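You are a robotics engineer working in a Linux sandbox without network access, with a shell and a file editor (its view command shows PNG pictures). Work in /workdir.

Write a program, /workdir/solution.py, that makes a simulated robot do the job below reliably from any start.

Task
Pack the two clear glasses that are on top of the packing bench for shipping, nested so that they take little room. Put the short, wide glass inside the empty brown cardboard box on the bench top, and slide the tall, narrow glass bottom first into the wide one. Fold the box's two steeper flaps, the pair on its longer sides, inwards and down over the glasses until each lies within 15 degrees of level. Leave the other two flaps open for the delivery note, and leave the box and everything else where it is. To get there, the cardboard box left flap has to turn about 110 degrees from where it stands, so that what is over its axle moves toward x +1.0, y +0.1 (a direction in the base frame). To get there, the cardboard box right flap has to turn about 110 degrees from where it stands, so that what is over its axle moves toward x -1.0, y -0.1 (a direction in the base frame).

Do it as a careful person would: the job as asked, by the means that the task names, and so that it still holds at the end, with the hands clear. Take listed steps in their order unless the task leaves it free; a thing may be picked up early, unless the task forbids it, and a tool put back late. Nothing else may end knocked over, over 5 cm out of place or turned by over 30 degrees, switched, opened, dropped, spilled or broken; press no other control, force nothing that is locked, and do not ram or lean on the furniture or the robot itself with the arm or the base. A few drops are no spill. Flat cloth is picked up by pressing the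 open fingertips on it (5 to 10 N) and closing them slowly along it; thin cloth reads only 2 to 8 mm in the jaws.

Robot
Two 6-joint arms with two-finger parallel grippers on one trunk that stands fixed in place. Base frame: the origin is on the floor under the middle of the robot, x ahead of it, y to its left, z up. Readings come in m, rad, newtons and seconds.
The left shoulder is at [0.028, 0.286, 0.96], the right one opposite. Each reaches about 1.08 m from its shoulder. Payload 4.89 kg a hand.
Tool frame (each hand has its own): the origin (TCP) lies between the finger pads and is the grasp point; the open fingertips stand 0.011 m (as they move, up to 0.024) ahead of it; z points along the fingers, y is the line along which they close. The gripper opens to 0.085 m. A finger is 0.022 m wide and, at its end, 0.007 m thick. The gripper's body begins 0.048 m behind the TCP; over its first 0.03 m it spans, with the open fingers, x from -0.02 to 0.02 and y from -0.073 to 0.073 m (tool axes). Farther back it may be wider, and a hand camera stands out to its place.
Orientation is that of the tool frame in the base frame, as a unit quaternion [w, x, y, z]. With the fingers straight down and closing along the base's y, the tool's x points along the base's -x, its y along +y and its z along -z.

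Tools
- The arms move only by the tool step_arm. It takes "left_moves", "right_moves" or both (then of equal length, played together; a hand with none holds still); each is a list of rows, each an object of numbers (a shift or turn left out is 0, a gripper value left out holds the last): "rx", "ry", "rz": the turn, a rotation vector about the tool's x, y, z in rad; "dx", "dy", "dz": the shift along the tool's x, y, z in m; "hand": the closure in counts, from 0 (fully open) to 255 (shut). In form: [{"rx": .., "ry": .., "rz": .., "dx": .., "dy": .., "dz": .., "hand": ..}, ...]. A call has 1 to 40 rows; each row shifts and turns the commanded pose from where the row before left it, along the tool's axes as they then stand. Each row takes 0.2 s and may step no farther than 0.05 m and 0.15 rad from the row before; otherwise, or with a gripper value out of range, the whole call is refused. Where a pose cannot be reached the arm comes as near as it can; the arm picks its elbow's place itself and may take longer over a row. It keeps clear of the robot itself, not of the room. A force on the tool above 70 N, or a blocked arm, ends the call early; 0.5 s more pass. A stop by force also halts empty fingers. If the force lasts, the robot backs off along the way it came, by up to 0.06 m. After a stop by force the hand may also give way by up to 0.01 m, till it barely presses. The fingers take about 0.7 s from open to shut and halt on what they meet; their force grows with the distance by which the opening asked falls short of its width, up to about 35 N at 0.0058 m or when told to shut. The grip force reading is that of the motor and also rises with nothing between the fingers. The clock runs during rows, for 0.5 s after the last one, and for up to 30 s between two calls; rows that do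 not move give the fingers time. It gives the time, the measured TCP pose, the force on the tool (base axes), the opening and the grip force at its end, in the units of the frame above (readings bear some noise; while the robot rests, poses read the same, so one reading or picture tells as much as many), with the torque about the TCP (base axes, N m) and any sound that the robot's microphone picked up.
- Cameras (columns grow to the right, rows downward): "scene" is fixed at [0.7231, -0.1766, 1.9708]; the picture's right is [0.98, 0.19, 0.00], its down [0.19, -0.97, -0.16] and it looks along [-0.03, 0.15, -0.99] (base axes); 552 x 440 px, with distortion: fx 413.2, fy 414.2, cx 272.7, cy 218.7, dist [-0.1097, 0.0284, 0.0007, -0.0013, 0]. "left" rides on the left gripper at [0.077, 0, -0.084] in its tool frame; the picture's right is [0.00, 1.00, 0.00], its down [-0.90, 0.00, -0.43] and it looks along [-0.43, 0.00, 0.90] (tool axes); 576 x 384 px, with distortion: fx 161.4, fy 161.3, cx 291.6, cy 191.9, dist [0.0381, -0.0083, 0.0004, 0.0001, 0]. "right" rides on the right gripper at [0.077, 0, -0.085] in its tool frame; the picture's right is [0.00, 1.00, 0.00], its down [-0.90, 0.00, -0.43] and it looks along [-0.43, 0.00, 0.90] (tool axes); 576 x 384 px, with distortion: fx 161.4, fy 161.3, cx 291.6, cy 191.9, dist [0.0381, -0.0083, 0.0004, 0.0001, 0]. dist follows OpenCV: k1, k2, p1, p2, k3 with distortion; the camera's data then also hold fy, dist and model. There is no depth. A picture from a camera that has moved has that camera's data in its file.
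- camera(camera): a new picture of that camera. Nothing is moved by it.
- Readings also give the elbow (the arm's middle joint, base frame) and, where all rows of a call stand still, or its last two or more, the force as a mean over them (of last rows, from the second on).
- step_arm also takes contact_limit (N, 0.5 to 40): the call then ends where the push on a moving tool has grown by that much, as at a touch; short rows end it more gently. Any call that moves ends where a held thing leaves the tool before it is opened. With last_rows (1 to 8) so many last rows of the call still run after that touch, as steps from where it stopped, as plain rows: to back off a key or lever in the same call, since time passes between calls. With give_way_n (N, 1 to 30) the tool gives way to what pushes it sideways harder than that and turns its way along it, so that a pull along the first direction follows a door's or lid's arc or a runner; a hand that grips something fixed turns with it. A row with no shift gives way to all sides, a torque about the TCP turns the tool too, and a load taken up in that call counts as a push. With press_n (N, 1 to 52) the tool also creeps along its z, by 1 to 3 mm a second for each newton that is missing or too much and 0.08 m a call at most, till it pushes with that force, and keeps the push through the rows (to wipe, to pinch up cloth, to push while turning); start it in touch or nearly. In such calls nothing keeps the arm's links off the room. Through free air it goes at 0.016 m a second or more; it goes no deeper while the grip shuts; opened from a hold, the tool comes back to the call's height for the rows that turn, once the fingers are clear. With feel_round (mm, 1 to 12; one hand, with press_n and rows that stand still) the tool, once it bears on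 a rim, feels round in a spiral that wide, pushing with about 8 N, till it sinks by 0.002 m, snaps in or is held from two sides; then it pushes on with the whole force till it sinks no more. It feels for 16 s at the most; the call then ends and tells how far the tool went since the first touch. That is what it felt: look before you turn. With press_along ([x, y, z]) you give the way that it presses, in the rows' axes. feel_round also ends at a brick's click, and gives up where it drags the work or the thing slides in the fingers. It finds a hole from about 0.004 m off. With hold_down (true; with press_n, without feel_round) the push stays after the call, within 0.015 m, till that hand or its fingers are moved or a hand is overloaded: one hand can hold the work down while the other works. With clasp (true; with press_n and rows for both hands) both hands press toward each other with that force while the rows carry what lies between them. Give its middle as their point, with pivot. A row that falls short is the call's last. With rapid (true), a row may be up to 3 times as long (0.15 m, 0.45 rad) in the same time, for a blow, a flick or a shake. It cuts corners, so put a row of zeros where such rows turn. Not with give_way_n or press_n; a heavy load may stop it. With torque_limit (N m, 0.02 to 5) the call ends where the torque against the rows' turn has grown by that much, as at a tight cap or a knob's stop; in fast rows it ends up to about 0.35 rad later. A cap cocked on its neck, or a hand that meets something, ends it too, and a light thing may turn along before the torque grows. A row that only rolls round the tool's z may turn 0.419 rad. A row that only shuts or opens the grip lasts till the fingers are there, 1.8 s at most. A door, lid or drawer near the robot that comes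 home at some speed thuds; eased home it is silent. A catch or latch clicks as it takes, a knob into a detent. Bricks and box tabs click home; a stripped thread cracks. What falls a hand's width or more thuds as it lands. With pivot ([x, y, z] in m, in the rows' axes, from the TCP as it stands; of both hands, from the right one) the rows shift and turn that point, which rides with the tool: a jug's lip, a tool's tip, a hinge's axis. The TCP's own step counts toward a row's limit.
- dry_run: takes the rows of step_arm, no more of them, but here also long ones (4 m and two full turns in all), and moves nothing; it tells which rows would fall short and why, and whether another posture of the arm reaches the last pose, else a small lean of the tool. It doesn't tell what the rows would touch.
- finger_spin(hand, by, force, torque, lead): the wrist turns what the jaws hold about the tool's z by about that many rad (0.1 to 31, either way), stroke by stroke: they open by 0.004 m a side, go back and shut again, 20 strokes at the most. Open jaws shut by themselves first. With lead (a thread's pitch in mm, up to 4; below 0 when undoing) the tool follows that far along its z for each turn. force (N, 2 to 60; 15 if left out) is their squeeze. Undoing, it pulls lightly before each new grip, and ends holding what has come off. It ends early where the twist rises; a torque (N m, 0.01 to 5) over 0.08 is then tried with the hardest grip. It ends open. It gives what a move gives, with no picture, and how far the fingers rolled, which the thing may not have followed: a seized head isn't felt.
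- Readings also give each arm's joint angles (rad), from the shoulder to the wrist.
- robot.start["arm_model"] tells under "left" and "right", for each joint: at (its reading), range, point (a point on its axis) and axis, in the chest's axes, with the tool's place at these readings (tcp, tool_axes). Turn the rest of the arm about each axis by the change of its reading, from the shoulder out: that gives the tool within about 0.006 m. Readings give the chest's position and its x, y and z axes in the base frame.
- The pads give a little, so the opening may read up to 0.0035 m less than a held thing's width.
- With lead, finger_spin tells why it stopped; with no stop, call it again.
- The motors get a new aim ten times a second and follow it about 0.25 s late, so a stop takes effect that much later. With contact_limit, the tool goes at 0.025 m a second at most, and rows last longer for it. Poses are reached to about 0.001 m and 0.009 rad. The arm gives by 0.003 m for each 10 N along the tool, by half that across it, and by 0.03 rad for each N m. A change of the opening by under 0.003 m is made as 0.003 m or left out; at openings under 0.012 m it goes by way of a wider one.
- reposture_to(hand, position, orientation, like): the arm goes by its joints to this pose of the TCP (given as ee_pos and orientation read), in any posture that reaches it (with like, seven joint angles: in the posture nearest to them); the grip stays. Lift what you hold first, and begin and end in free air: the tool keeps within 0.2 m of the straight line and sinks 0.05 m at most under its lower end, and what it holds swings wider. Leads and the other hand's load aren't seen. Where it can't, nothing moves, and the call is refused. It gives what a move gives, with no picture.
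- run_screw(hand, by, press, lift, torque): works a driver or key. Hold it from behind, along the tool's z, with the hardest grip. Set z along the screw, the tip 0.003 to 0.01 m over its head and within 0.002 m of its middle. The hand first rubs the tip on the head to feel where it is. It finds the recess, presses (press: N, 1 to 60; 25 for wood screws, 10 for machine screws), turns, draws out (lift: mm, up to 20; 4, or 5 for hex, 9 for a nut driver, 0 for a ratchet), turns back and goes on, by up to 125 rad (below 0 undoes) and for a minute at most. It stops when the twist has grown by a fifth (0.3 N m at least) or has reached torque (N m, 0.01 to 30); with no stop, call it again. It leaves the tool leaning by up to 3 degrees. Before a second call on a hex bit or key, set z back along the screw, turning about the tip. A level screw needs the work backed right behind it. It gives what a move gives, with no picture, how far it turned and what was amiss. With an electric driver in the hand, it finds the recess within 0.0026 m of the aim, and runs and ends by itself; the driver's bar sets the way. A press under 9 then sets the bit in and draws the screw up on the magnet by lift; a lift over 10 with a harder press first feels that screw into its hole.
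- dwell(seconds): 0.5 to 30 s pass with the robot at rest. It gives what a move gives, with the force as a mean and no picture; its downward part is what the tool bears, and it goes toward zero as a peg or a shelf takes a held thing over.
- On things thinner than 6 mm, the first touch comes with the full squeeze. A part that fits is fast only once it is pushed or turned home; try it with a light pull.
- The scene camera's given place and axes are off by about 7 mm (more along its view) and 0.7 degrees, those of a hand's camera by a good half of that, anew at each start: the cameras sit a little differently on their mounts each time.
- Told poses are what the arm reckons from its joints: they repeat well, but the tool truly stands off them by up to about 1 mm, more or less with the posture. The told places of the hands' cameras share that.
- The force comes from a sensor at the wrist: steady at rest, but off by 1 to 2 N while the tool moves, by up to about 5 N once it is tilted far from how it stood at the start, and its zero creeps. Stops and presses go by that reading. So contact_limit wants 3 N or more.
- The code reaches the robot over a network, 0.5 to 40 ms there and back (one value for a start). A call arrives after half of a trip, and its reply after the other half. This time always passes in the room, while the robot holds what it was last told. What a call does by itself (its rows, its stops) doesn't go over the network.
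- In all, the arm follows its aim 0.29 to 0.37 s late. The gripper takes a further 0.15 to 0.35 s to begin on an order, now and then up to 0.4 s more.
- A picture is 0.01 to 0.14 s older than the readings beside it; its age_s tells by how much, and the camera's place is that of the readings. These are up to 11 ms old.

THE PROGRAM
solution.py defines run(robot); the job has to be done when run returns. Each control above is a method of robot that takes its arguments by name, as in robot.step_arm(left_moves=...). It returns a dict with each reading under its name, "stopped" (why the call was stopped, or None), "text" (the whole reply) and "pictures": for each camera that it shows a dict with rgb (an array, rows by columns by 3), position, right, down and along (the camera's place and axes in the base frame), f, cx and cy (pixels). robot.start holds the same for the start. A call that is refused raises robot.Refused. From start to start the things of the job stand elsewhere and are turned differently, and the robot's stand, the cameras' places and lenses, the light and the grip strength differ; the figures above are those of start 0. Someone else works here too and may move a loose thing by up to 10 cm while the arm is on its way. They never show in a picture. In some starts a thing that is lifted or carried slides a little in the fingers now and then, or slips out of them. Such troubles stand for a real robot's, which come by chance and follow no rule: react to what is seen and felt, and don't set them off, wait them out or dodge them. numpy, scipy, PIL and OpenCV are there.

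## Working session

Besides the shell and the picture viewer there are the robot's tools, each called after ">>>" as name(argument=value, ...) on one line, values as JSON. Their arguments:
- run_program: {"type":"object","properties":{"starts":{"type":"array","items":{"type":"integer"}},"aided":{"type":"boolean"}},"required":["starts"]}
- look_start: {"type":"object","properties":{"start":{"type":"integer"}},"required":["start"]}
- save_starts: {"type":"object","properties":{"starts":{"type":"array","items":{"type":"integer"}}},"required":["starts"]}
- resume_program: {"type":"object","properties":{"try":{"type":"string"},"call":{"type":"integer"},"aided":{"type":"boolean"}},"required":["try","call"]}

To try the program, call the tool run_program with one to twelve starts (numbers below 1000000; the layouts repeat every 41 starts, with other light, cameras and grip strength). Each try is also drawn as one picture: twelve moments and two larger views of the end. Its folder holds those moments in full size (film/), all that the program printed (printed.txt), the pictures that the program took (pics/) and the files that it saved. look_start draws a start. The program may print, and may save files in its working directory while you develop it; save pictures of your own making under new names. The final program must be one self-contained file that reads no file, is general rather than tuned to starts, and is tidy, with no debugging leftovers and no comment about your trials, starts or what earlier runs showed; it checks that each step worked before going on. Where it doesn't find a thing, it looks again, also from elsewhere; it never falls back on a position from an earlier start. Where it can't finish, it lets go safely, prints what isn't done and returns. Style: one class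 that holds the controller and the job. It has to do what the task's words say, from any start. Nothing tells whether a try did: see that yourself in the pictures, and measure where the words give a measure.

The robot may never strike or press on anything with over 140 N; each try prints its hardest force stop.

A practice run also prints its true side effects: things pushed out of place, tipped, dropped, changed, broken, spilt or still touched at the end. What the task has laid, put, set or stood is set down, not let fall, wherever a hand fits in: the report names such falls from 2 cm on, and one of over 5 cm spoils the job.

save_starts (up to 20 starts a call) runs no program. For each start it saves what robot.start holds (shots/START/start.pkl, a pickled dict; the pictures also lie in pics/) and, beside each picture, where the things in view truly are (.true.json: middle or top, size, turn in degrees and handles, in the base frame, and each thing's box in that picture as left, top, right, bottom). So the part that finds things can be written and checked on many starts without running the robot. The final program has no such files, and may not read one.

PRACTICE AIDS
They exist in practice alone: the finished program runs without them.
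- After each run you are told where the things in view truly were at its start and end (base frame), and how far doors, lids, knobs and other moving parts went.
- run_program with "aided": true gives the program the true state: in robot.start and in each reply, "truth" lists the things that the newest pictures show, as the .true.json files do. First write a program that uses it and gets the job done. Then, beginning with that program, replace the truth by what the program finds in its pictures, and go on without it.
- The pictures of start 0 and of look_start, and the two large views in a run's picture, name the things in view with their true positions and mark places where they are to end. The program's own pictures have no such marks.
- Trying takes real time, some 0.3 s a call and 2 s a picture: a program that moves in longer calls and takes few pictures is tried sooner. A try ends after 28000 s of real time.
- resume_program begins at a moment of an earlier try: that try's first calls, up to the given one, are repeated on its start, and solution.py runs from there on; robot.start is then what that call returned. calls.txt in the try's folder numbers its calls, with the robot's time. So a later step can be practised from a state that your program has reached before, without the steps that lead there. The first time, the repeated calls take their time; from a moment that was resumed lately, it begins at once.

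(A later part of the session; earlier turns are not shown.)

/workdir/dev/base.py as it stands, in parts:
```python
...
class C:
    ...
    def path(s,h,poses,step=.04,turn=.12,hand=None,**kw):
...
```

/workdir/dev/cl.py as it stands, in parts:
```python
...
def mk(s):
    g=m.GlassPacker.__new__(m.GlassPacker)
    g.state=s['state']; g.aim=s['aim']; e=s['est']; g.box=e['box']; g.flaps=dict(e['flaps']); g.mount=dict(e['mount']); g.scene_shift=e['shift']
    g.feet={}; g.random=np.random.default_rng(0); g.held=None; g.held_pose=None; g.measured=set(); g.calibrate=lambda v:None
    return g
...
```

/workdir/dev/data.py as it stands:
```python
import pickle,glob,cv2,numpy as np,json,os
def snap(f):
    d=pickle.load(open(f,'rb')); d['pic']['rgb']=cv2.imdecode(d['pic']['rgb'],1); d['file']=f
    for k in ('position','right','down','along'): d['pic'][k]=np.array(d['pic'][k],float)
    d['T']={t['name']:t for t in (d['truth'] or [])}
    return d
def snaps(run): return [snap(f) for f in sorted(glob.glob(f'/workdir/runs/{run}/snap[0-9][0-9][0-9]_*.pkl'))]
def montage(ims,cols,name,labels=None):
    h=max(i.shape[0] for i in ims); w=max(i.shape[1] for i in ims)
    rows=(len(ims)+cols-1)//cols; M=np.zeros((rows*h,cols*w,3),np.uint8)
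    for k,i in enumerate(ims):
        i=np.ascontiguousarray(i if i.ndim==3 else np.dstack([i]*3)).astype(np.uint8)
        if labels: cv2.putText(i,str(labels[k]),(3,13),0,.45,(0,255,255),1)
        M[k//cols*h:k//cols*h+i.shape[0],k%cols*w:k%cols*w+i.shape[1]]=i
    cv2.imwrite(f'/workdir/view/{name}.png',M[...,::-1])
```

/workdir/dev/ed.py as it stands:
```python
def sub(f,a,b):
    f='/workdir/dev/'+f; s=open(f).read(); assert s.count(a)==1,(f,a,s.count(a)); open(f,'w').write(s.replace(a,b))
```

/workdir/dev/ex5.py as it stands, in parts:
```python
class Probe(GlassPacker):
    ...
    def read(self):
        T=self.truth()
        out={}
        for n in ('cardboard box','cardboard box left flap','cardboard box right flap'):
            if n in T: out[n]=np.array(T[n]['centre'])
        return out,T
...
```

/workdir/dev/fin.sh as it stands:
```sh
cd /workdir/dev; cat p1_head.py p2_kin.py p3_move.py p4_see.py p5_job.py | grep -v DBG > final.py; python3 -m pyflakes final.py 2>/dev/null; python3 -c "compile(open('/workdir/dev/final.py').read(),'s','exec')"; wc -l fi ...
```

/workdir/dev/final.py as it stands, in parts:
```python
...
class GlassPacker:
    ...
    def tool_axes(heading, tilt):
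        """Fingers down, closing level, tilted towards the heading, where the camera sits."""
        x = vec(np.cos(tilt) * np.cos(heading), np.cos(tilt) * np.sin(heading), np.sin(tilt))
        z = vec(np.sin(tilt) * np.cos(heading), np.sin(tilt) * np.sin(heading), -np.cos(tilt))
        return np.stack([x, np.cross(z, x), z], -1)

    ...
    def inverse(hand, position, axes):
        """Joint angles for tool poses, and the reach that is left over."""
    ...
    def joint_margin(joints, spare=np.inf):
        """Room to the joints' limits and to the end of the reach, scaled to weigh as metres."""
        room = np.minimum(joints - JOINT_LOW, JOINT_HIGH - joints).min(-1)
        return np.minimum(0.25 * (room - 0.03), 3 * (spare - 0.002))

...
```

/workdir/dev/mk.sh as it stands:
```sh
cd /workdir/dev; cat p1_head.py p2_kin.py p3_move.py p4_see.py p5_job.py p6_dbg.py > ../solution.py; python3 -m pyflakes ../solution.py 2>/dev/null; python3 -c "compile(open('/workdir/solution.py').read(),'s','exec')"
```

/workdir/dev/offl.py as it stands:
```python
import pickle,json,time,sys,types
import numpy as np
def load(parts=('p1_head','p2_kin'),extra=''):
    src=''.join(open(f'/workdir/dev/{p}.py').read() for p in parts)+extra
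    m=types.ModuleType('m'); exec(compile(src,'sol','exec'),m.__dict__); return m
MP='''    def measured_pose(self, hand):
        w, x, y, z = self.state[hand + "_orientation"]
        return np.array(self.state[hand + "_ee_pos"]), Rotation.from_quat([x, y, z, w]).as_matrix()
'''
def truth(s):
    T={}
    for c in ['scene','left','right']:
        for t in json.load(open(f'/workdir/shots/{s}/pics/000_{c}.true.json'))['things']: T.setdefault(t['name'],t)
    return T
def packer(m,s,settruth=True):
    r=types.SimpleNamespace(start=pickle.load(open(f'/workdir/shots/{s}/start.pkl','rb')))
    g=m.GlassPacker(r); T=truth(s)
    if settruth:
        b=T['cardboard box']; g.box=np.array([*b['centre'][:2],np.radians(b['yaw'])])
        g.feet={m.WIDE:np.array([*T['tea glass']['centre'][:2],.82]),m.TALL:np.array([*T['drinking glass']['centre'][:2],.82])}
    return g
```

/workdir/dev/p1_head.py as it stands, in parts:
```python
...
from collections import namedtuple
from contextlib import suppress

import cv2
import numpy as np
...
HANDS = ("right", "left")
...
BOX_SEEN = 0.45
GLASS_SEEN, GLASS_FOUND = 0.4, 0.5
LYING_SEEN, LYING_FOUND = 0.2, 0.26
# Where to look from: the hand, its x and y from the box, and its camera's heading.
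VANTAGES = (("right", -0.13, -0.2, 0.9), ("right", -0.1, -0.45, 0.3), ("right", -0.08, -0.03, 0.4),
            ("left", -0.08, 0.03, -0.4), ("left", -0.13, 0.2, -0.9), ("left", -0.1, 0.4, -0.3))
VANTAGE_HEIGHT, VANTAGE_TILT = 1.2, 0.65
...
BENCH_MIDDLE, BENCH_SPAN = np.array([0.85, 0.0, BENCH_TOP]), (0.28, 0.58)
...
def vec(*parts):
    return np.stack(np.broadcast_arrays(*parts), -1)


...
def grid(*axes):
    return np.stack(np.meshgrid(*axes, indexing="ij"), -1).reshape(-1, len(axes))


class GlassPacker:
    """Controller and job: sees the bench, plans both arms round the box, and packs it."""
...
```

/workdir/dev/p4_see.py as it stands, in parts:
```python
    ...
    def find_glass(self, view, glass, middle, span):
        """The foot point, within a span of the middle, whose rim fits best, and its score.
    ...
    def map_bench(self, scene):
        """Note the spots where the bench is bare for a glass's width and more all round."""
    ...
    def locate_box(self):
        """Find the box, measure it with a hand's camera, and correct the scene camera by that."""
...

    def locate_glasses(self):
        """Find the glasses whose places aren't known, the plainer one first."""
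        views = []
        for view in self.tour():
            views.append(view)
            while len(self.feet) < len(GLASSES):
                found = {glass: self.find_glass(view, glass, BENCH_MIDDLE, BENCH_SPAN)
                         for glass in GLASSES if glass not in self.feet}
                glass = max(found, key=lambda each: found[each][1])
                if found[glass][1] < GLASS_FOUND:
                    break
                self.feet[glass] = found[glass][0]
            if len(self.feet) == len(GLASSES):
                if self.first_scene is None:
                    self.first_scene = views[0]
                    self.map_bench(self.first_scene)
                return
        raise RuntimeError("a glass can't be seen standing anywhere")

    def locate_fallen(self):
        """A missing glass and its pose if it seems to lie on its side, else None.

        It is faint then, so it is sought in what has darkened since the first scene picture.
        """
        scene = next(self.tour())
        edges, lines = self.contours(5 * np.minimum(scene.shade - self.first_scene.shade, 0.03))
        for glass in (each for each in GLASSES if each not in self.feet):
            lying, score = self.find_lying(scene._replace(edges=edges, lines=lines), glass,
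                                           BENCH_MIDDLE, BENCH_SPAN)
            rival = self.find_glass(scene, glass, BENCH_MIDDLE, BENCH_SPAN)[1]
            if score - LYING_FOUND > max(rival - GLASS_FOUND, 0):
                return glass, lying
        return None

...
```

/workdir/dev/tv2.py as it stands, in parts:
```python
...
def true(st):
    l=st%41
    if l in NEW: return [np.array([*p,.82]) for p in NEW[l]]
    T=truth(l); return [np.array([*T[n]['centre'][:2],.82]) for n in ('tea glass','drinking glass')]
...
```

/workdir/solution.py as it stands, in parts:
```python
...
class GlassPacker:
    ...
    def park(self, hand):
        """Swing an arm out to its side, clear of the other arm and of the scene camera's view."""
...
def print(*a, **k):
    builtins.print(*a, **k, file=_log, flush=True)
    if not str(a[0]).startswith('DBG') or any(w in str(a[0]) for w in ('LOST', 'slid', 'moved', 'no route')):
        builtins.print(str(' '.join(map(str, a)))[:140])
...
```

```bash
cd /workdir/dev; python3 - <<'E'
from ed import sub
import re
s=open('p4_see.py').read()
i=s.index('    def locate_glasses'); j=s.index('    def locate_fallen')
print(s[i:j])
s=s[:i]+'''    def locate_glasses(self):
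        """Find the glasses whose places aren't known, the plainer one first.

        Clutter can mislead the far scene camera, so its fainter matches count only at the end.
        """
        tour = self.tour()
        scene = next(tour)
        for index, view in enumerate(chain([scene], tour, [scene])):
            while len(self.feet) < len(GLASSES):
                found = {glass: self.find_glass(view, glass, BENCH_MIDDLE, BENCH_SPAN)
                         for glass in GLASSES if glass not in self.feet}
                glass = max(found, key=lambda each: found[each][1])
                if found[glass][1] < (GLASS_PLAIN if index == 0 else GLASS_FOUND):
                    break
                self.feet[glass] = found[glass][0]
            if len(self.feet) == len(GLASSES):
                if self.first_scene is None:
                    self.first_scene = scene
                    self.map_bench(scene)
                return
        raise RuntimeError("a glass can't be seen standing anywhere")

'''+s[j:]
open('p4_see.py','w').write(s)
sub('p1_head.py','from contextlib import suppress\n','from contextlib import suppress\nfrom itertools import chain\n')
sub('p1_head.py','GLASS_SEEN, GLASS_FOUND = 0.4, 0.5','GLASS_SEEN, GLASS_FOUND, GLASS_PLAIN = 0.4, 0.5, 0.62')
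E
cat > ex6.py <<'E'

def run(robot):
    g=GlassPacker(robot)
    for hand in HANDS: g.view(hand, g.state["pictures"][hand])
    g.locate_box()
    n=len([v for v in g.tour()])
    for hand in HANDS: g.park(hand)
    print(n)
E
sh mk.sh; cat ex6.py >> ../solution.py
```

```text
    def locate_glasses(self):
        """Find the glasses whose places aren't known, the plainer one first."""
        views = []
        for view in self.tour():
            views.append(view)
            while len(self.feet) < len(GLASSES):
                found = {glass: self.find_glass(view, glass, BENCH_MIDDLE, BENCH_SPAN)
                         for glass in GLASSES if glass not in self.feet}
                glass = max(found, key=lambda each: found[each][1])
                if found[glass][1] < GLASS_FOUND:
                    break
                self.feet[glass] = found[glass][0]
            if len(self.feet) == len(GLASSES):
                if self.first_scene is None:
                    self.first_scene = views[0]
                    self.map_bench(self.first_scene)
                return
        raise RuntimeError("a glass can't be seen standing anywhere")
```

>>> run_program(starts=[21,62,25,46,3,12], aided=true)

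```text
start 21: the program ran to its end; ended at 37 s after 17 calls; force stops 0; side effects: none; picture: runs/022_start21/film.png
truly, at the start (base frame, m): tea glass middle [0.926, -0.26, 0.866], turned -148.0 degrees; cardboard box middle [0.801, 0.054, 0.906], turned -162.0 degrees; drinking glass middle [0.764, -0.421, 0.879], turned -69.0 degrees; cardboard box left flap middle [0.922, 0.094, 1.048], turned to 25.0 degrees (shut -90.0, open 60.0); cardboard box right flap middle [0.68, 0.014, 1.048], turned to 25.0 degrees (shut -90.0, open 60.0)
truly, at the end (base frame, m): tea glass middle [0.926, -0.26, 0.866], turned -148.0 degrees; cardboard box middle [0.801, 0.054, 0.906], turned -162.0 degrees; drinking glass middle [0.764, -0.421, 0.879], turned -69.0 degrees; cardboard box left flap middle [0.922, 0.094, 1.048], turned to 25.0 degrees (shut -90.0, open 60.0); cardboard box right flap middle [0.68, 0.014, 1.048], turned to 25.0 degrees (shut -90.0, open 60.0)
truly, parts that move: cardboard box left flap turns from -90 (shut) to 60 (open) degrees: 25 at the start, 25 to 25 on the way, 25 at the end; cardboard box right flap turns from -90 (shut) to 60 (open) degrees: 25 at the start, 25 to 25 on the way, 25 at the end; cardboard box back flap turns from -90 (shut) to 60 (open) degrees: 60 at the start, 60 to 60 on the way, 60 at the end; cardboard box front flap turns from -90 (shut) to 60 (open) degrees: 60 at the start, 60 to 60 on the way, 60 at the end; bag sealer arm turns from 36 (shut) to 0 (open) degrees: 36 at the start, 36 to 36 on the way, 36 at the end
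5

start 62: the program ran to its end; ended at 37 s after 17 calls; force stops 0; side effects: none; picture: runs/022_start62/film.png
truly, at the start (base frame, m): tea glass middle [0.926, -0.26, 0.866], turned -148.0 degrees; cardboard box middle [0.801, 0.054, 0.906], turned -162.0 degrees; drinking glass middle [0.764, -0.421, 0.879], turned -69.0 degrees; cardboard box left flap middle [0.922, 0.094, 1.048], turned to 25.0 degrees (shut -90.0, open 60.0); cardboard box right flap middle [0.68, 0.014, 1.048], turned to 25.0 degrees (shut -90.0, open 60.0); cardboard box front flap middle [0.747, 0.22, 1.027], turned to 60.0 degrees (shut -90.0, open 60.0)
truly, at the end (base frame, m): tea glass middle [0.926, -0.26, 0.866], turned -148.0 degrees; cardboard box middle [0.801, 0.054, 0.906], turned -162.0 degrees; drinking glass middle [0.764, -0.421, 0.879], turned -69.0 degrees; cardboard box left flap middle [0.922, 0.094, 1.048], turned to 25.0 degrees (shut -90.0, open 60.0); cardboard box right flap middle [0.68, 0.014, 1.048], turned to 25.0 degrees (shut -90.0, open 60.0)
truly, parts that move: cardboard box left flap turns from -90 (shut) to 60 (open) degrees: 25 at the start, 25 to 25 on the way, 25 at the end; cardboard box right flap turns from -90 (shut) to 60 (open) degrees: 25 at the start, 25 to 25 on the way, 25 at the end; cardboard box front flap turns from -90 (shut) to 60 (open) degrees: 60 at the start, 60 to 60 on the way, 60 at the end; cardboard box back flap turns from -90 (shut) to 60 (open) degrees: 60 at the start, 60 to 60 on the way, 60 at the end; bag sealer arm turns from 36 (shut) to 0 (open) degrees: 36 at the start, 36 to 36 on the way, 36 at the end
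5

start 25: the program ran to its end; ended at 37 s after 17 calls; force stops 0; side effects: none; picture: runs/022_start25/film.png
truly, at the start (base frame, m): tea glass middle [0.795, -0.421, 0.866], turned -100.0 degrees; cardboard box middle [0.738, 0.029, 0.906], turned -158.0 degrees; drinking glass middle [0.722, -0.262, 0.879], turned 87.0 degrees; cardboard box left flap middle [0.856, 0.077, 1.048], turned to 25.0 degrees (shut -90.0, open 60.0); cardboard box right flap middle [0.62, -0.019, 1.048], turned to 25.0 degrees (shut -90.0, open 60.0); cardboard box front flap middle [0.672, 0.19, 1.027], turned to 60.0 degrees (shut -90.0, open 60.0)
truly, at the end (base frame, m): tea glass middle [0.795, -0.421, 0.866], turned -100.0 degrees; cardboard box middle [0.738, 0.029, 0.906], turned -158.0 degrees; drinking glass middle [0.722, -0.262, 0.879], turned 87.0 degrees; cardboard box left flap middle [0.856, 0.077, 1.048], turned to 25.0 degrees (shut -90.0, open 60.0); cardboard box right flap middle [0.62, -0.019, 1.048], turned to 25.0 degrees (shut -90.0, open 60.0)
truly, parts that move: cardboard box left flap turns from -90 (shut) to 60 (open) degrees: 25 at the start, 25 to 25 on the way, 25 at the end; cardboard box right flap turns from -90 (shut) to 60 (open) degrees: 25 at the start, 25 to 25 on the way, 25 at the end; cardboard box front flap turns from -90 (shut) to 60 (open) degrees: 60 at the start, 60 to 60 on the way, 60 at the end; cardboard box back flap turns from -90 (shut) to 60 (open) degrees: 60 at the start, 60 to 60 on the way, 60 at the end
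5

start 46: the program ran to its end; ended at 44 s after 19 calls; force stops 0; side effects: none; picture: runs/022_start46/film.png
truly, at the start (base frame, m): tea glass middle [0.835, -0.12, 0.866], turned -165.0 degrees; cardboard box middle [0.884, 0.155, 0.906], turned 179.0 degrees; drinking glass middle [0.642, -0.159, 0.879], turned 76.0 degrees; cardboard box left flap middle [1.012, 0.153, 1.048], turned to 25.0 degrees (shut -90.0, open 60.0); cardboard box right flap middle [0.756, 0.157, 1.048], turned to 25.0 degrees (shut -90.0, open 60.0)
truly, at the end (base frame, m): tea glass middle [0.835, -0.12, 0.866], turned -165.0 degrees; cardboard box middle [0.884, 0.155, 0.906], turned 179.0 degrees; drinking glass middle [0.642, -0.159, 0.879], turned 76.0 degrees; cardboard box left flap middle [1.012, 0.153, 1.048], turned to 25.0 degrees (shut -90.0, open 60.0); cardboard box right flap middle [0.756, 0.157, 1.048], turned to 25.0 degrees (shut -90.0, open 60.0)
truly, parts that move: cardboard box left flap turns from -90 (shut) to 60 (open) degrees: 25 at the start, 25 to 25 on the way, 25 at the end; cardboard box right flap turns from -90 (shut) to 60 (open) degrees: 25 at the start, 25 to 25 on the way, 25 at the end; cardboard box back flap turns from -90 (shut) to 60 (open) degrees: 60 at the start, 60 to 60 on the way, 60 at the end; cardboard box front flap turns from -90 (shut) to 60 (open) degrees: 60 at the start, 60 to 60 on the way, 60 at the end; bag sealer arm turns from 36 (shut) to 0 (open) degrees: 36 at the start, 36 to 36 on the way, 36 at the end; label printer start button slides from 0 (shut) to 3 (open) mm: -0 at the start, -0 to -0 on the way, -0 at the end; label printer power switch turns from -7 (shut) to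 7 (open) degrees: -7 at the start, -7 to -7 on the way, -7 at the end
6

start 3: the program ran to its end; ended at 43 s after 19 calls; force stops 0; side effects: none; picture: runs/022_start3/film.png
truly, at the start (base frame, m): tea glass middle [0.865, -0.167, 0.866], turned -155.0 degrees; cardboard box middle [0.857, 0.125, 0.906], turned 117.0 degrees; drinking glass middle [0.652, -0.321, 0.879], turned 24.0 degrees; cardboard box left flap middle [0.914, 0.011, 1.048], turned to 25.0 degrees (shut -90.0, open 60.0); cardboard box right flap middle [0.8, 0.239, 1.048], turned to 25.0 degrees (shut -90.0, open 60.0); cardboard box back flap middle [0.701, 0.047, 1.027], turned to 60.0 degrees (shut -90.0, open 60.0)
truly, at the end (base frame, m): tea glass middle [0.865, -0.167, 0.866], turned -155.0 degrees; cardboard box middle [0.857, 0.125, 0.906], turned 117.0 degrees; drinking glass middle [0.652, -0.321, 0.879], turned 24.0 degrees; cardboard box left flap middle [0.914, 0.011, 1.048], turned to 25.0 degrees (shut -90.0, open 60.0); cardboard box right flap middle [0.8, 0.239, 1.048], turned to 25.0 degrees (shut -90.0, open 60.0)
truly, parts that move: cardboard box left flap turns from -90 (shut) to 60 (open) degrees: 25 at the start, 25 to 25 on the way, 25 at the end; cardboard box right flap turns from -90 (shut) to 60 (open) degrees: 25 at the start, 25 to 25 on the way, 25 at the end; cardboard box back flap turns from -90 (shut) to 60 (open) degrees: 60 at the start, 60 to 60 on the way, 60 at the end; cardboard box front flap turns from -90 (shut) to 60 (open) degrees: 60 at the start, 60 to 60 on the way, 60 at the end; bag sealer arm turns from 36 (shut) to 0 (open) degrees: 36 at the start, 36 to 36 on the way, 36 at the end
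6

start 12: the program ran to its end; ended at 59 s after 22 calls; force stops 0; side effects: none; picture: runs/022_start12/film.png
truly, at the start (base frame, m): tea glass middle [0.951, -0.29, 0.866], turned 85.0 degrees; cardboard box middle [0.775, 0.139, 0.906], turned 136.0 degrees; drinking glass middle [0.667, -0.303, 0.879], turned -69.0 degrees; cardboard box left flap middle [0.867, 0.051, 1.048], turned to 25.0 degrees (shut -90.0, open 60.0); cardboard box right flap middle [0.683, 0.227, 1.048], turned to 25.0 degrees (shut -90.0, open 60.0); cardboard box back flap middle [0.655, 0.013, 1.027], turned to 60.0 degrees (shut -90.0, open 60.0)
truly, at the end (base frame, m): tea glass middle [0.951, -0.29, 0.866], turned 85.0 degrees; cardboard box middle [0.775, 0.139, 0.906], turned 136.0 degrees; drinking glass middle [0.667, -0.303, 0.879], turned -69.0 degrees; cardboard box left flap middle [0.867, 0.051, 1.048], turned to 25.0 degrees (shut -90.0, open 60.0); cardboard box right flap middle [0.683, 0.227, 1.048], turned to 25.0 degrees (shut -90.0, open 60.0)
truly, parts that move: cardboard box left flap turns from -90 (shut) to 60 (open) degrees: 25 at the start, 25 to 25 on the way, 25 at the end; cardboard box right flap turns from -90 (shut) to 60 (open) degrees: 25 at the start, 25 to 25 on the way, 25 at the end; cardboard box back flap turns from -90 (shut) to 60 (open) degrees: 60 at the start, 60 to 60 on the way, 60 at the end; cardboard box front flap turns from -90 (shut) to 60 (open) degrees: 60 at the start, 60 to 60 on the way, 60 at the end; bag sealer arm turns from 36 (shut) to 0 (open) degrees: 36 at the start, 36 to 36 on the way, 36 at the end
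7
```

```bash
cd /workdir/dev; sh mk.sh; cat > tv3.py <<'E'
import sys; B=sys.argv[1:]
from tv2 import *
for run in B:
    st=int(run.split('start')[1]); T=true(st)
    for s in snaps(run)[2:]:
        g=mk(s); g.boxed=set(); v=g.view(s['name'],s['pic']); out=[]
        for glass,t,o in zip(m.GLASSES,T,T[::-1]):
            g.feet={}; a=g.find_glass(v,glass,t,(.016,.016))[1]; c=g.find_glass(v,glass,o,(.04,.04))[1]
            g.feet={'a':T[0],'b':T[1]}; f,sc=g.find_glass(v,glass,m.BENCH_MIDDLE,m.BENCH_SPAN)
            out.append(f"{glass.name[:5]} true {a:.2f} cross {c:.2f} false {sc:.2f} at {f[:2]}")
        print(st,s['name'][0],(g.aim[s['name']][0]-g.box)[:2] if s['name']!='scene' else '            ',' | '.join(out),flush=True)
E
export OMP_NUM_THREADS=1 OPENBLAS_NUM_THREADS=1; python3 tv3.py 022_start21 022_start62 022_start25 > a.txt & python3 tv3.py 022_start46 022_start3 022_start12 > b.txt; wait; cat a.txt b.txt
```

```text
21 s              short true 0.52 cross 0.20 false 0.37 at [0.57 0.25] | tall  true 0.41 cross 0.31 false 0.51 at [1.07 0.36]
21 r [-0.13 -0.2 ] short true 0.73 cross 0.26 false 0.30 at [0.61 0.05] | tall  true 0.15 cross 0.32 false 0.27 at [0.64 0.45]
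21 r [-0.1  -0.45] short true 0.71 cross 0.31 false 0.23 at [0.63 0.05] | tall  true 0.66 cross 0.31 false 0.28 at [ 0.61 -0.56]
21 l [-0.13  0.2 ] short true 0.02 cross 0.27 false 0.31 at [0.78 0.5 ] | tall  true 0.44 cross 0.03 false 0.30 at [0.84 0.56]
21 l [-0.1  0.4] short true 0.06 cross 0.02 false 0.32 at [1.12 0.48] | tall  true 0.00 cross 0.03 false 0.39 at [1.09 0.49]
62 s              short true 0.72 cross 0.31 false 0.33 at [1.08 0.35] | tall  true 0.65 cross 0.45 false 0.35 at [1.08 0.34]
62 r [-0.13 -0.2 ] short true 0.76 cross 0.29 false 0.33 at [ 0.8  -0.55] | tall  true 0.22 cross 0.35 false 0.40 at [ 0.78 -0.52]
62 r [-0.1  -0.45] short true 0.72 cross 0.31 false 0.25 at [ 0.61 -0.57] | tall  true 0.63 cross 0.34 false 0.27 at [ 0.61 -0.56]
62 l [-0.13  0.2 ] short true 0.04 cross 0.28 false 0.30 at [0.79 0.49] | tall  true 0.34 cross 0.04 false 0.32 at [0.85 0.54]
62 l [-0.1  0.4] short true 0.04 cross 0.04 false 0.32 at [1.12 0.48] | tall  true 0.00 cross 0.04 false 0.37 at [1.09 0.49]
25 s              short true 0.51 cross 0.32 false 0.24 at [0.58 0.07] | tall  true 0.67 cross 0.29 false 0.40 at [1.03 0.36]
25 r [-0.13 -0.2 ] short true 0.45 cross 0.18 false 0.25 at [ 0.7  -0.35] | tall  true 0.29 cross 0.25 false 0.33 at [ 0.58 -0.4 ]
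25 r [-0.1  -0.45] short true 0.55 cross 0.24 false 0.23 at [ 0.72 -0.11] | tall  true 0.61 cross 0.31 false 0.25 at [0.97 0.04]
25 l [-0.13  0.2 ] short true 0.17 cross 0.20 false 0.36 at [ 0.72 -0.39] | tall  true 0.29 cross 0.16 false 0.35 at [ 0.7  -0.35]
25 l [-0.1  0.4] short true 0.06 cross 0.19 false 0.33 at [1.06 0.48] | tall  true 0.15 cross 0.03 false 0.39 at [1.03 0.48]
46 s              short true 0.52 cross 0.26 false 0.28 at [1.12 0.42] | tall  true 0.69 cross 0.39 false 0.30 at [1.06 0.57]
46 r [-0.13 -0.2 ] short true 0.58 cross 0.23 false 0.29 at [ 0.89 -0.3 ] | tall  true 0.46 cross 0.36 false 0.32 at [ 0.63 -0.02]
46 r [-0.1  -0.45] short true 0.79 cross 0.26 false 0.31 at [ 0.75 -0.59] | tall  true 0.13 cross 0.33 false 0.32 at [ 0.57 -0.21]
46 l [-0.08  0.03] short true 0.04 cross 0.20 false 0.32 at [0.71 0.41] | tall  true 0.52 cross 0.12 false 0.35 at [ 0.67 -0.03]
46 l [-0.13  0.2 ] short true 0.07 cross 0.32 false 0.31 at [ 0.63 -0.21] | tall  true 0.67 cross 0.09 false 0.34 at [0.98 0.55]
46 l [-0.1  0.4] short true 0.14 cross 0.07 false 0.28 at [1.08 0.46] | tall  true 0.00 cross 0.16 false 0.29 at [0.71 0.4 ]
3 s              short true 0.76 cross 0.20 false 0.23 at [0.58 0.23] | tall  true 0.65 cross 0.35 false 0.29 at [0.59 0.31]
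3 r [-0.13 -0.2 ] short true 0.45 cross 0.23 false 0.32 at [ 0.87 -0.46] | tall  true 0.10 cross 0.26 false 0.39 at [ 0.85 -0.44]
3 r [-0.1  -0.45] short true 0.78 cross 0.32 false 0.30 at [ 0.58 -0.12] | tall  true 0.77 cross 0.32 false 0.33 at [ 0.65 -0.5 ]
3 l [-0.08  0.03] short true 0.16 cross 0.20 false 0.29 at [ 0.58 -0.33] | tall  true 0.55 cross 0.18 false 0.33 at [0.78 0.39]
3 l [-0.13  0.2 ] short true 0.14 cross 0.19 false 0.30 at [ 0.85 -0.38] | tall  true 0.18 cross 0.16 false 0.34 at [0.61 0.29]
3 l [-0.1  0.4] short true 0.14 cross 0.00 false 0.25 at [0.6  0.33] | tall  true 0.00 cross 0.12 false 0.30 at [1.05 0.5 ]
12 s              short true 0.80 cross 0.23 false 0.21 at [ 1.12 -0.47] | tall  true 0.65 cross 0.36 false 0.24 at [ 1.11 -0.45]
12 r [-0.13 -0.2 ] short true 0.76 cross 0.22 false 0.29 at [0.57 0.49] | tall  true 0.31 cross 0.34 false 0.26 at [ 0.75 -0.18]
12 r [-0.1  -0.45] short true 0.72 cross 0.30 false 0.27 at [ 0.59 -0.42] | tall  true 0.78 cross 0.33 false 0.31 at [ 0.6  -0.42]
12 r [-0.08 -0.03] short true 0.75 cross 0.22 false 0.25 at [1.12 0.54] | tall  true 0.21 cross 0.34 false 0.27 at [0.61 0.56]
12 l [-0.08  0.03] short true 0.64 cross 0.27 false 0.34 at [0.61 0.35] | tall  true 0.57 cross 0.32 false 0.35 at [ 0.94 -0.24]
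12 l [-0.13  0.2 ] short true 0.09 cross 0.20 false 0.33 at [ 0.57 -0.34] | tall  true 0.32 cross 0.08 false 0.32 at [0.59 0.45]
12 l [-0.1  0.4] short true 0.02 cross 0.10 false 0.34 at [1.07 0.55] | tall  true 0.00 cross 0.04 false 0.34 at [1.04 0.55]
```

```bash
cd /workdir/dev; python3 - <<'E'
from ed import sub
sub('p1_head.py','("right", -0.08, -0.03, 0.4),','("right", -0.08, 0, -0.1),')
sub('p1_head.py','("left", -0.08, 0.03, -0.4),','("left", -0.08, 0, 0.2),')
from offl import *
m=load(('p1_head','p2_kin'),MP); g=packer(m,0)
for v in m.VANTAGES:
    hand,x,y,h=v
    B=m.grid(np.linspace(.72,.96,9),np.linspace(-.13,.24,12))
    j,sp=g.inverse(hand,m.vec(B[:,0]+x,B[:,1]+y,m.VANTAGE_HEIGHT),g.tool_axes(h,m.VANTAGE_TILT))
    print(v,(g.joint_margin(j,sp)>0).mean())
E
sh mk.sh; sh fin.sh
cat > rep.py <<'E'
"""Summary of debug runs: nesting by truth, notable log lines."""
import sys,re
from data import *
for r in sorted(glob.glob('/workdir/runs/'+sys.argv[1]+'_*'),key=lambda r:int(r.split('start')[1])):
    S=snaps(os.path.basename(r)); L=open(r+'/log.txt').read().splitlines()
    last=[s for s in S if s['tag'].startswith('measure')][-1]
    T=last['T']; nest='?'
    if 'tea glass' in T and 'drinking glass' in T: nest=((np.array(T['drinking glass']['centre'])-T['tea glass']['centre'])*1000).round().tolist()
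    tall=[l for l in L if 'glass' in l and ' tall ' in l and '0.838' in l][-1:]
    print(os.path.basename(r),'nest',nest,tall and tall[0][14:],'looks',len(S),'transfers',sum('DBG transfer' in l for l in L),'folds',sum('DBG fold' in l for l in L),'stops',sum('stopped in' in l for l in L),L[-1][:30])
E
python3 rep.py 021
```

```text
('right', -0.13, -0.2, 0.9) 1.0
('right', -0.1, -0.45, 0.3) 1.0
('right', -0.08, 0, -0.1) 0.7314814814814815
('left', -0.08, 0, 0.2) 0.9074074074074074
('left', -0.13, 0.2, -0.9) 1.0
('left', -0.1, 0.4, -0.3) 1.0
1292 final.py
021_start20 nest ? eft tall  0.02 0.71 [0.8936 0.1204 0.838 ] looks 44 transfers 4 folds 2 stops 3 Done: the glasses are nested i
021_start21 nest ? [] looks 12 transfers 2 folds 0 stops 1 DBG   send right 29 t 59.8 [ 1
021_start22 nest ? ight tall  0.02 0.6 [ 0.7986 -0.0104  0.838 ] looks 29 transfers 2 folds 2 stops 2 Done: the glasses are nested i
021_start23 nest ? eft tall  0.02 0.79 [0.7082 0.1924 0.838 ] looks 38 transfers 3 folds 2 stops 3 Done: the glasses are nested i
021_start24 nest ? ight tall  0.02 0.59 [0.7927 0.0053 0.838 ] looks 44 transfers 4 folds 2 stops 3 Done: the glasses are nested i
021_start25 nest ? ight tall  0.02 0.54 [0.7337 0.0111 0.838 ] looks 33 transfers 3 folds 2 stops 2 Done: the glasses are nested i
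021_start26 nest ? eft tall  0.02 0.61 [0.8414 0.0386 0.838 ] looks 49 transfers 5 folds 2 stops 4 Done: the glasses are nested i
021_start27 nest ? eft tall  0.02 0.75 [0.7149 0.1574 0.838 ] looks 50 transfers 4 folds 3 stops 3 Done: the glasses are nested i
021_start28 nest ? eft tall  0.02 0.79 [0.711 0.219 0.838] looks 59 transfers 6 folds 3 stops 4 Done: the glasses are nested i
021_start29 nest ? ight tall  0.02 0.7 [0.7365 0.1048 0.838 ] looks 31 transfers 2 folds 2 stops 2 Done: the glasses are nested i
```

>>> run_program(starts=[21,100,60,85,89,52,56,61,67,70], aided=true)

```text
start 21: the program ran to its end; ended at 138 s after 73 calls; force stops 0; side effects: none; picture: runs/023_start21/film.png
truly, at the start (base frame, m): tea glass middle [0.926, -0.26, 0.866], turned -148.0 degrees; cardboard box middle [0.801, 0.054, 0.906], turned -162.0 degrees; drinking glass middle [0.764, -0.421, 0.879], turned -69.0 degrees; cardboard box left flap middle [0.922, 0.094, 1.048], turned to 25.0 degrees (shut -90.0, open 60.0); cardboard box right flap middle [0.68, 0.014, 1.048], turned to 25.0 degrees (shut -90.0, open 60.0)
truly, at the end (base frame, m): cardboard box middle [0.801, 0.054, 0.906], turned -162.0 degrees; cardboard box left flap middle [0.84, 0.067, 0.995], turned to -87.5 degrees (shut -90.0, open 60.0); cardboard box right flap middle [0.762, 0.041, 0.993], turned to -89.7 degrees (shut -90.0, open 60.0)
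truly, parts that move: cardboard box left flap turns from -90 (shut) to 60 (open) degrees: 25 at the start, -87.5 to 25.1 on the way, -87.5 at the end; cardboard box right flap turns from -90 (shut) to 60 (open) degrees: 25 at the start, -89.7 to 25 on the way, -89.7 at the end; cardboard box back flap turns from -90 (shut) to 60 (open) degrees: 60 at the start, 60 to 60 on the way, 60 at the end; cardboard box front flap turns from -90 (shut) to 60 (open) degrees: 60 at the start, 60 to 60 on the way, 60 at the end; hire remotes drawer slides from 0 (shut) to 312 (open) mm: 0 at the start, 0 to 0 on the way, 0 at the end; brackets drawer slides from 0 (shut) to 312 (open) mm: 0 at the start, 0 to 0 on the way, 0 at the end; bag sealer arm turns from 36 (shut) to 0 (open) degrees: 36 at the start, 36 to 36 on the way, 36 at the end
Done: the glasses are nested in the box and both steep flaps lie level.

start 100: the program ran to its end; ended at 250 s after 124 calls; force stops 0; side effects: none; picture: runs/023_start100/film.png
truly, at the start (base frame, m): tea glass middle [0.923, -0.308, 0.866], turned 170.0 degrees; cardboard box middle [0.786, 0.025, 0.906], turned 62.0 degrees; drinking glass middle [0.7, -0.353, 0.879], turned 16.0 degrees; cardboard box left flap middle [0.725, -0.088, 1.048], turned to 25.0 degrees (shut -90.0, open 60.0); cardboard box right flap middle [0.847, 0.138, 1.048], turned to 25.0 degrees (shut -90.0, open 60.0); cardboard box back flap middle [0.632, 0.108, 1.027], turned to 60.0 degrees (shut -90.0, open 60.0)
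truly, at the end (base frame, m): cardboard box middle [0.786, 0.025, 0.906], turned 62.0 degrees; cardboard box left flap middle [0.767, -0.011, 0.993], turned to -90.0 degrees (shut -90.0, open 60.0); cardboard box right flap middle [0.805, 0.061, 0.995], turned to -87.9 degrees (shut -90.0, open 60.0)
truly, parts that move: cardboard box left flap turns from -90 (shut) to 60 (open) degrees: 25 at the start, -90 to 25.1 on the way, -90 at the end; cardboard box right flap turns from -90 (shut) to 60 (open) degrees: 25 at the start, -87.9 to 25.1 on the way, -87.9 at the end; cardboard box back flap turns from -90 (shut) to 60 (open) degrees: 60 at the start, 60 to 60 on the way, 60 at the end; cardboard box front flap turns from -90 (shut) to 60 (open) degrees: 60 at the start, 60 to 60 on the way, 60 at the end; hire remotes drawer slides from 0 (shut) to 312 (open) mm: 0 at the start, 0 to 0 on the way, 0 at the end; brackets drawer slides from 0 (shut) to 312 (open) mm: 0 at the start, 0 to 0 on the way, 0 at the end; bag sealer arm turns from 36 (shut) to 0 (open) degrees: 36 at the start, 36 to 36 on the way, 36 at the end
DBG slid short wide glass [ 2.8  2.  -6.4]
Done: the glasses are nested in the box and both steep flaps lie level.

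start 60: the program ran to its end; ended at 160 s after 90 calls; force stops 0; side effects: none; picture: runs/023_start60/film.png
truly, at the start (base frame, m): tea glass middle [1.029, -0.342, 0.866], turned 89.0 degrees; cardboard box middle [0.955, -0.13, 0.906], turned 91.0 degrees; drinking glass middle [0.737, -0.408, 0.879], turned -121.0 degrees; cardboard box left flap middle [0.956, -0.258, 1.048], turned to 25.0 degrees (shut -90.0, open 60.0); cardboard box right flap middle [0.954, -0.002, 1.048], turned to 25.0 degrees (shut -90.0, open 60.0)
truly, at the end (base frame, m): tea glass middle [0.916, -0.107, 0.872], turned 34.0 degrees; cardboard box middle [0.955, -0.13, 0.906], turned 90.0 degrees; drinking glass middle [0.917, -0.106, 0.897], turned 138.0 degrees; cardboard box left flap middle [0.955, -0.171, 0.995], turned to -87.9 degrees (shut -90.0, open 60.0); cardboard box right flap middle [0.955, -0.089, 0.993], turned to -90.0 degrees (shut -90.0, open 60.0)
truly, parts that move: cardboard box left flap turns from -90 (shut) to 60 (open) degrees: 25 at the start, -87.9 to 25.1 on the way, -87.9 at the end; cardboard box right flap turns from -90 (shut) to 60 (open) degrees: 25 at the start, -90 to 25 on the way, -90 at the end; cardboard box back flap turns from -90 (shut) to 60 (open) degrees: 60 at the start, 60 to 60 on the way, 60 at the end; cardboard box front flap turns from -90 (shut) to 60 (open) degrees: 60 at the start, 60 to 60 on the way, 60 at the end; hire remotes drawer slides from 0 (shut) to 312 (open) mm: 0 at the start, 0 to 0 on the way, 0 at the end; brackets drawer slides from 0 (shut) to 312 (open) mm: 0 at the start, 0 to 0 on the way, 0 at the end
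DBG slid short wide glass [-0.9  1.  -2.4]
Done: the glasses are nested in the box and both steep flaps lie level.

start 85: the program ran to its end; ended at 140 s after 80 calls; force stops 0; side effects: none; picture: runs/023_start85/film.png
truly, at the start (base frame, m): tea glass middle [0.865, -0.167, 0.866], turned -155.0 degrees; cardboard box middle [0.857, 0.125, 0.906], turned 117.0 degrees; drinking glass middle [0.652, -0.321, 0.879], turned 24.0 degrees; cardboard box left flap middle [0.914, 0.011, 1.048], turned to 25.0 degrees (shut -90.0, open 60.0); cardboard box right flap middle [0.8, 0.239, 1.048], turned to 25.0 degrees (shut -90.0, open 60.0); cardboard box back flap middle [0.701, 0.047, 1.027], turned to 60.0 degrees (shut -90.0, open 60.0)
truly, at the end (base frame, m): tea glass middle [0.807, 0.113, 0.872], turned -147.0 degrees; cardboard box middle [0.856, 0.125, 0.906], turned 117.0 degrees; drinking glass middle [0.807, 0.112, 0.897], turned -82.0 degrees; cardboard box left flap middle [0.874, 0.088, 0.995], turned to -87.9 degrees (shut -90.0, open 60.0); cardboard box right flap middle [0.838, 0.161, 0.993], turned to -90.0 degrees (shut -90.0, open 60.0)
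truly, parts that move: cardboard box left flap turns from -90 (shut) to 60 (open) degrees: 25 at the start, -87.9 to 25.1 on the way, -87.9 at the end; cardboard box right flap turns from -90 (shut) to 60 (open) degrees: 25 at the start, -90 to 25.1 on the way, -90 at the end; cardboard box back flap turns from -90 (shut) to 60 (open) degrees: 60 at the start, 60 to 60 on the way, 60 at the end; cardboard box front flap turns from -90 (shut) to 60 (open) degrees: 60 at the start, 60 to 60 on the way, 60 at the end; hire remotes drawer slides from 0 (shut) to 312 (open) mm: 0 at the start, 0 to 0 on the way, 0 at the end; brackets drawer slides from 0 (shut) to 312 (open) mm: 0 at the start, 0 to 0 on the way, 0 at the end
DBG glass moved tall narrow glass right [ 0.651 -0.323  0.82 ] [ 0.663 -0.392  0.82 ]
Done: the glasses are nested in the box and both steep flaps lie level.

start 89: the program ran to its end; ended at 150 s after 78 calls; force stops 0; side effects: none; picture: runs/023_start89/film.png
truly, at the start (base frame, m): tea glass middle [0.798, -0.309, 0.866], turned -103.0 degrees; cardboard box middle [0.89, 0.026, 0.906], turned -74.0 degrees; drinking glass middle [0.921, -0.351, 0.879], turned 133.0 degrees; cardboard box left flap middle [0.855, 0.149, 1.048], turned to 25.0 degrees (shut -90.0, open 60.0); cardboard box right flap middle [0.925, -0.097, 1.048], turned to 25.0 degrees (shut -90.0, open 60.0); cardboard box front flap middle [0.722, -0.022, 1.027], turned to 60.0 degrees (shut -90.0, open 60.0)
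truly, at the end (base frame, m): tea glass middle [0.837, 0.028, 0.872], turned 62.0 degrees; cardboard box middle [0.89, 0.026, 0.906], turned -74.0 degrees; cardboard box left flap middle [0.879, 0.065, 0.993], turned to -89.8 degrees (shut -90.0, open 60.0); cardboard box right flap middle [0.901, -0.013, 0.995], turned to -87.5 degrees (shut -90.0, open 60.0)
truly, parts that move: cardboard box left flap turns from -90 (shut) to 60 (open) degrees: 25 at the start, -89.8 to 25 on the way, -89.8 at the end; cardboard box right flap turns from -90 (shut) to 60 (open) degrees: 25 at the start, -87.5 to 25.1 on the way, -87.5 at the end; cardboard box front flap turns from -90 (shut) to 60 (open) degrees: 60 at the start, 60 to 60 on the way, 60 at the end; cardboard box back flap turns from -90 (shut) to 60 (open) degrees: 60 at the start, 60 to 60 on the way, 60 at the end; hire remotes drawer slides from 0 (shut) to 312 (open) mm: 0 at the start, 0 to 0 on the way, 0 at the end; brackets drawer slides from 0 (shut) to 312 (open) mm: 0 at the start, 0 to 0 on the way, 0 at the end
DBG glass moved tall narrow glass scene [ 0.921 -0.351  0.82 ] [ 0.987 -0.367  0.82 ]
Done: the glasses are nested in the box and both steep flaps lie level.

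start 52: the program ran to its end; ended at 160 s after 82 calls; force stops 0; side effects: none; picture: runs/023_start52/film.png
truly, at the start (base frame, m): tea glass middle [0.937, -0.337, 0.866], turned 127.0 degrees; cardboard box middle [0.855, 0.065, 0.906], turned -74.0 degrees; drinking glass middle [0.714, -0.347, 0.879], turned -103.0 degrees; cardboard box left flap middle [0.82, 0.188, 1.048], turned to 25.0 degrees (shut -90.0, open 60.0); cardboard box right flap middle [0.89, -0.058, 1.048], turned to 25.0 degrees (shut -90.0, open 60.0); cardboard box front flap middle [0.687, 0.017, 1.027], turned to 60.0 degrees (shut -90.0, open 60.0)
truly, at the end (base frame, m): cardboard box middle [0.855, 0.065, 0.906], turned -74.0 degrees; drinking glass middle [0.804, 0.069, 0.897], turned 162.0 degrees; cardboard box left flap middle [0.844, 0.104, 0.993], turned to -89.6 degrees (shut -90.0, open 60.0); cardboard box right flap middle [0.866, 0.026, 0.995], turned to -87.4 degrees (shut -90.0, open 60.0)
truly, parts that move: cardboard box left flap turns from -90 (shut) to 60 (open) degrees: 25 at the start, -89.6 to 25 on the way, -89.6 at the end; cardboard box right flap turns from -90 (shut) to 60 (open) degrees: 25 at the start, -87.4 to 25.1 on the way, -87.4 at the end; cardboard box front flap turns from -90 (shut) to 60 (open) degrees: 60 at the start, 60 to 60 on the way, 60 at the end; cardboard box back flap turns from -90 (shut) to 60 (open) degrees: 60 at the start, 60 to 60 on the way, 60 at the end; hire remotes drawer slides from 0 (shut) to 312 (open) mm: 0 at the start, 0 to 0 on the way, 0 at the end; brackets drawer slides from 0 (shut) to 312 (open) mm: 0 at the start, 0 to 0 on the way, 0 at the end
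DBG slid short wide glass [ 0.8  0.1 -3.7]
DBG slid tall narrow glass [ 0.1  1.5 -0.7]
Done: the glasses are nested in the box and both steep flaps lie level.

start 56: the program ran to its end; ended at 187 s after 93 calls; force stops 0; side effects: none; picture: runs/023_start56/film.png
truly, at the start (base frame, m): tea glass middle [0.945, -0.105, 0.866], turned 174.0 degrees; cardboard box middle [0.88, 0.127, 0.906], turned -62.0 degrees; drinking glass middle [0.844, -0.152, 0.879], turned 80.0 degrees; cardboard box left flap middle [0.82, 0.24, 1.048], turned to 25.0 degrees (shut -90.0, open 60.0); cardboard box right flap middle [0.94, 0.014, 1.048], turned to 25.0 degrees (shut -90.0, open 60.0)
truly, at the end (base frame, m): cardboard box middle [0.88, 0.127, 0.906], turned -62.0 degrees; cardboard box left flap middle [0.861, 0.163, 0.993], turned to -89.7 degrees (shut -90.0, open 60.0); cardboard box right flap middle [0.899, 0.091, 0.995], turned to -87.5 degrees (shut -90.0, open 60.0)
truly, parts that move: cardboard box left flap turns from -90 (shut) to 60 (open) degrees: 25 at the start, -89.7 to 25 on the way, -89.7 at the end; cardboard box right flap turns from -90 (shut) to 60 (open) degrees: 25 at the start, -87.5 to 25.1 on the way, -87.5 at the end; cardboard box front flap turns from -90 (shut) to 60 (open) degrees: 60 at the start, 60 to 60 on the way, 60 at the end; cardboard box back flap turns from -90 (shut) to 60 (open) degrees: 60 at the start, 60 to 60 on the way, 60 at the end; brackets drawer slides from 0 (shut) to 312 (open) mm: 0 at the start, 0 to 0 on the way, 0 at the end; bag sealer arm turns from 36 (shut) to 0 (open) degrees: 36 at the start, 36 to 36 on the way, 36 at the end; hire remotes drawer slides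 from 0 (shut) to 312 (open) mm: 0 at the start, 0 to 0 on the way, 0 at the end; packing tape drawer slides from 0 (shut) to 312 (open) mm: 0 at the start, 0 to 0 on the way, 0 at the end
Done: the glasses are nested in the box and both steep flaps lie level.

start 61: the program ran to its end; ended at 184 s after 96 calls; force stops 0; side effects: none; picture: runs/023_start61/film.png
truly, at the start (base frame, m): tea glass middle [0.693, -0.352, 0.866], turned -52.0 degrees; cardboard box middle [0.919, 0.081, 0.906], turned 35.0 degrees; drinking glass middle [0.68, -0.15, 0.879], turned 160.0 degrees; cardboard box left flap middle [0.814, 0.009, 1.048], turned to 25.0 degrees (shut -90.0, open 60.0); cardboard box right flap middle [1.024, 0.153, 1.048], turned to 25.0 degrees (shut -90.0, open 60.0); cardboard box back flap middle [0.82, 0.225, 1.027], turned to 60.0 degrees (shut -90.0, open 60.0)
truly, at the end (base frame, m): cardboard box middle [0.919, 0.081, 0.906], turned 35.0 degrees; cardboard box left flap middle [0.885, 0.058, 0.994], turned to -88.9 degrees (shut -90.0, open 60.0); cardboard box right flap middle [0.953, 0.104, 0.996], turned to -86.3 degrees (shut -90.0, open 60.0)
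truly, parts that move: cardboard box left flap turns from -90 (shut) to 60 (open) degrees: 25 at the start, -88.9 to 25.1 on the way, -88.9 at the end; cardboard box right flap turns from -90 (shut) to 60 (open) degrees: 25 at the start, -86.3 to 25.1 on the way, -86.3 at the end; cardboard box back flap turns from -90 (shut) to 60 (open) degrees: 60 at the start, 60 to 60 on the way, 60 at the end; cardboard box front flap turns from -90 (shut) to 60 (open) degrees: 60 at the start, 60 to 60 on the way, 60 at the end; hire remotes drawer slides from 0 (shut) to 312 (open) mm: 0 at the start, 0 to 0 on the way, 0 at the end; brackets drawer slides from 0 (shut) to 312 (open) mm: 0 at the start, 0 to 0 on the way, 0 at the end; bag sealer arm turns from 36 (shut) to 0 (open) degrees: 36 at the start, 36 to 36 on the way, 36 at the end
DBG slid short wide glass [ 1.4 -2.8 -1.2]
DBG slid tall narrow glass [-2.4  5.7 -3.1]
Done: the glasses are nested in the box and both steep flaps lie level.

start 67: the program ran to its end; ended at 225 s after 120 calls; force stops 0; side effects: none; picture: runs/023_start67/film.png
truly, at the start (base frame, m): tea glass middle [1.067, -0.22, 0.866], turned 0.0 degrees; cardboard box middle [0.867, 0.02, 0.906], turned -96.0 degrees; drinking glass middle [0.717, -0.154, 0.879], turned -13.0 degrees; cardboard box left flap middle [0.879, 0.147, 1.048], turned to 25.0 degrees (shut -90.0, open 60.0); cardboard box right flap middle [0.855, -0.107, 1.048], turned to 25.0 degrees (shut -90.0, open 60.0); cardboard box front flap middle [0.693, 0.037, 1.027], turned to 60.0 degrees (shut -90.0, open 60.0)
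truly, at the end (base frame, m): cardboard box middle [0.867, 0.02, 0.906], turned -96.0 degrees; cardboard box left flap middle [0.871, 0.061, 0.995], turned to -87.4 degrees (shut -90.0, open 60.0); cardboard box right flap middle [0.863, -0.021, 0.993], turned to -89.7 degrees (shut -90.0, open 60.0)
truly, parts that move: cardboard box left flap turns from -90 (shut) to 60 (open) degrees: 25 at the start, -87.4 to 25.1 on the way, -87.4 at the end; cardboard box right flap turns from -90 (shut) to 60 (open) degrees: 25 at the start, -89.7 to 25 on the way, -89.7 at the end; cardboard box front flap turns from -90 (shut) to 60 (open) degrees: 60 at the start, 60 to 60 on the way, 60 at the end; cardboard box back flap turns from -90 (shut) to 60 (open) degrees: 60 at the start, 60 to 60 on the way, 60 at the end; brackets drawer slides from 0 (shut) to 312 (open) mm: 0 at the start, 0 to 0 on the way, 0 at the end; hire remotes drawer slides from 0 (shut) to 312 (open) mm: 0 at the start, 0 to 0 on the way, 0 at the end; bag sealer arm turns from 36 (shut) to 0 (open) degrees: 36 at the start, 36 to 36 on the way, 36 at the end; packing tape drawer slides from 0 (shut) to 312 (open) mm: 0 at the start, 0 to 0 on the way, 0 at the end
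DBG glass moved short wide glass left [ 0.689 -0.25   0.82 ] [ 0.686 -0.308  0.82 ]
DBG slid short wide glass [0.6 1.1 0.7]
Done: the glasses are nested in the box and both steep flaps lie level.

start 70: the program ran to its end; ended at 156 s after 78 calls; force stops 0; side effects: none; picture: runs/023_start70/film.png
truly, at the start (base frame, m): tea glass middle [0.939, -0.184, 0.866], turned 110.0 degrees; cardboard box middle [0.748, 0.113, 0.906], turned -72.0 degrees; drinking glass middle [0.969, -0.075, 0.879], turned -18.0 degrees; cardboard box left flap middle [0.708, 0.234, 1.048], turned to 25.0 degrees (shut -90.0, open 60.0); cardboard box right flap middle [0.788, -0.008, 1.048], turned to 25.0 degrees (shut -90.0, open 60.0); cardboard box front flap middle [0.582, 0.059, 1.027], turned to 60.0 degrees (shut -90.0, open 60.0)
truly, at the end (base frame, m): cardboard box middle [0.748, 0.113, 0.906], turned -72.0 degrees; cardboard box left flap middle [0.735, 0.152, 0.993], turned to -90.0 degrees (shut -90.0, open 60.0); cardboard box right flap middle [0.761, 0.074, 0.995], turned to -87.9 degrees (shut -90.0, open 60.0)
truly, parts that move: cardboard box left flap turns from -90 (shut) to 60 (open) degrees: 25 at the start, -90 to 25 on the way, -90 at the end; cardboard box right flap turns from -90 (shut) to 60 (open) degrees: 25 at the start, -87.9 to 25.1 on the way, -87.9 at the end; cardboard box front flap turns from -90 (shut) to 60 (open) degrees: 60 at the start, 60 to 60 on the way, 60 at the end; cardboard box back flap turns from -90 (shut) to 60 (open) degrees: 60 at the start, 60 to 60 on the way, 60 at the end; hire remotes drawer slides from 0 (shut) to 312 (open) mm: 0 at the start, 0 to 0 on the way, 0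 at the end; brackets drawer slides from 0 (shut) to 312 (open) mm: 0 at the start, 0 to 0 on the way, 0 at the end
DBG slid short wide glass [ 2.5 -0.7 -6.4]
Done: the glasses are nested in the box and both steep flaps lie level.
```

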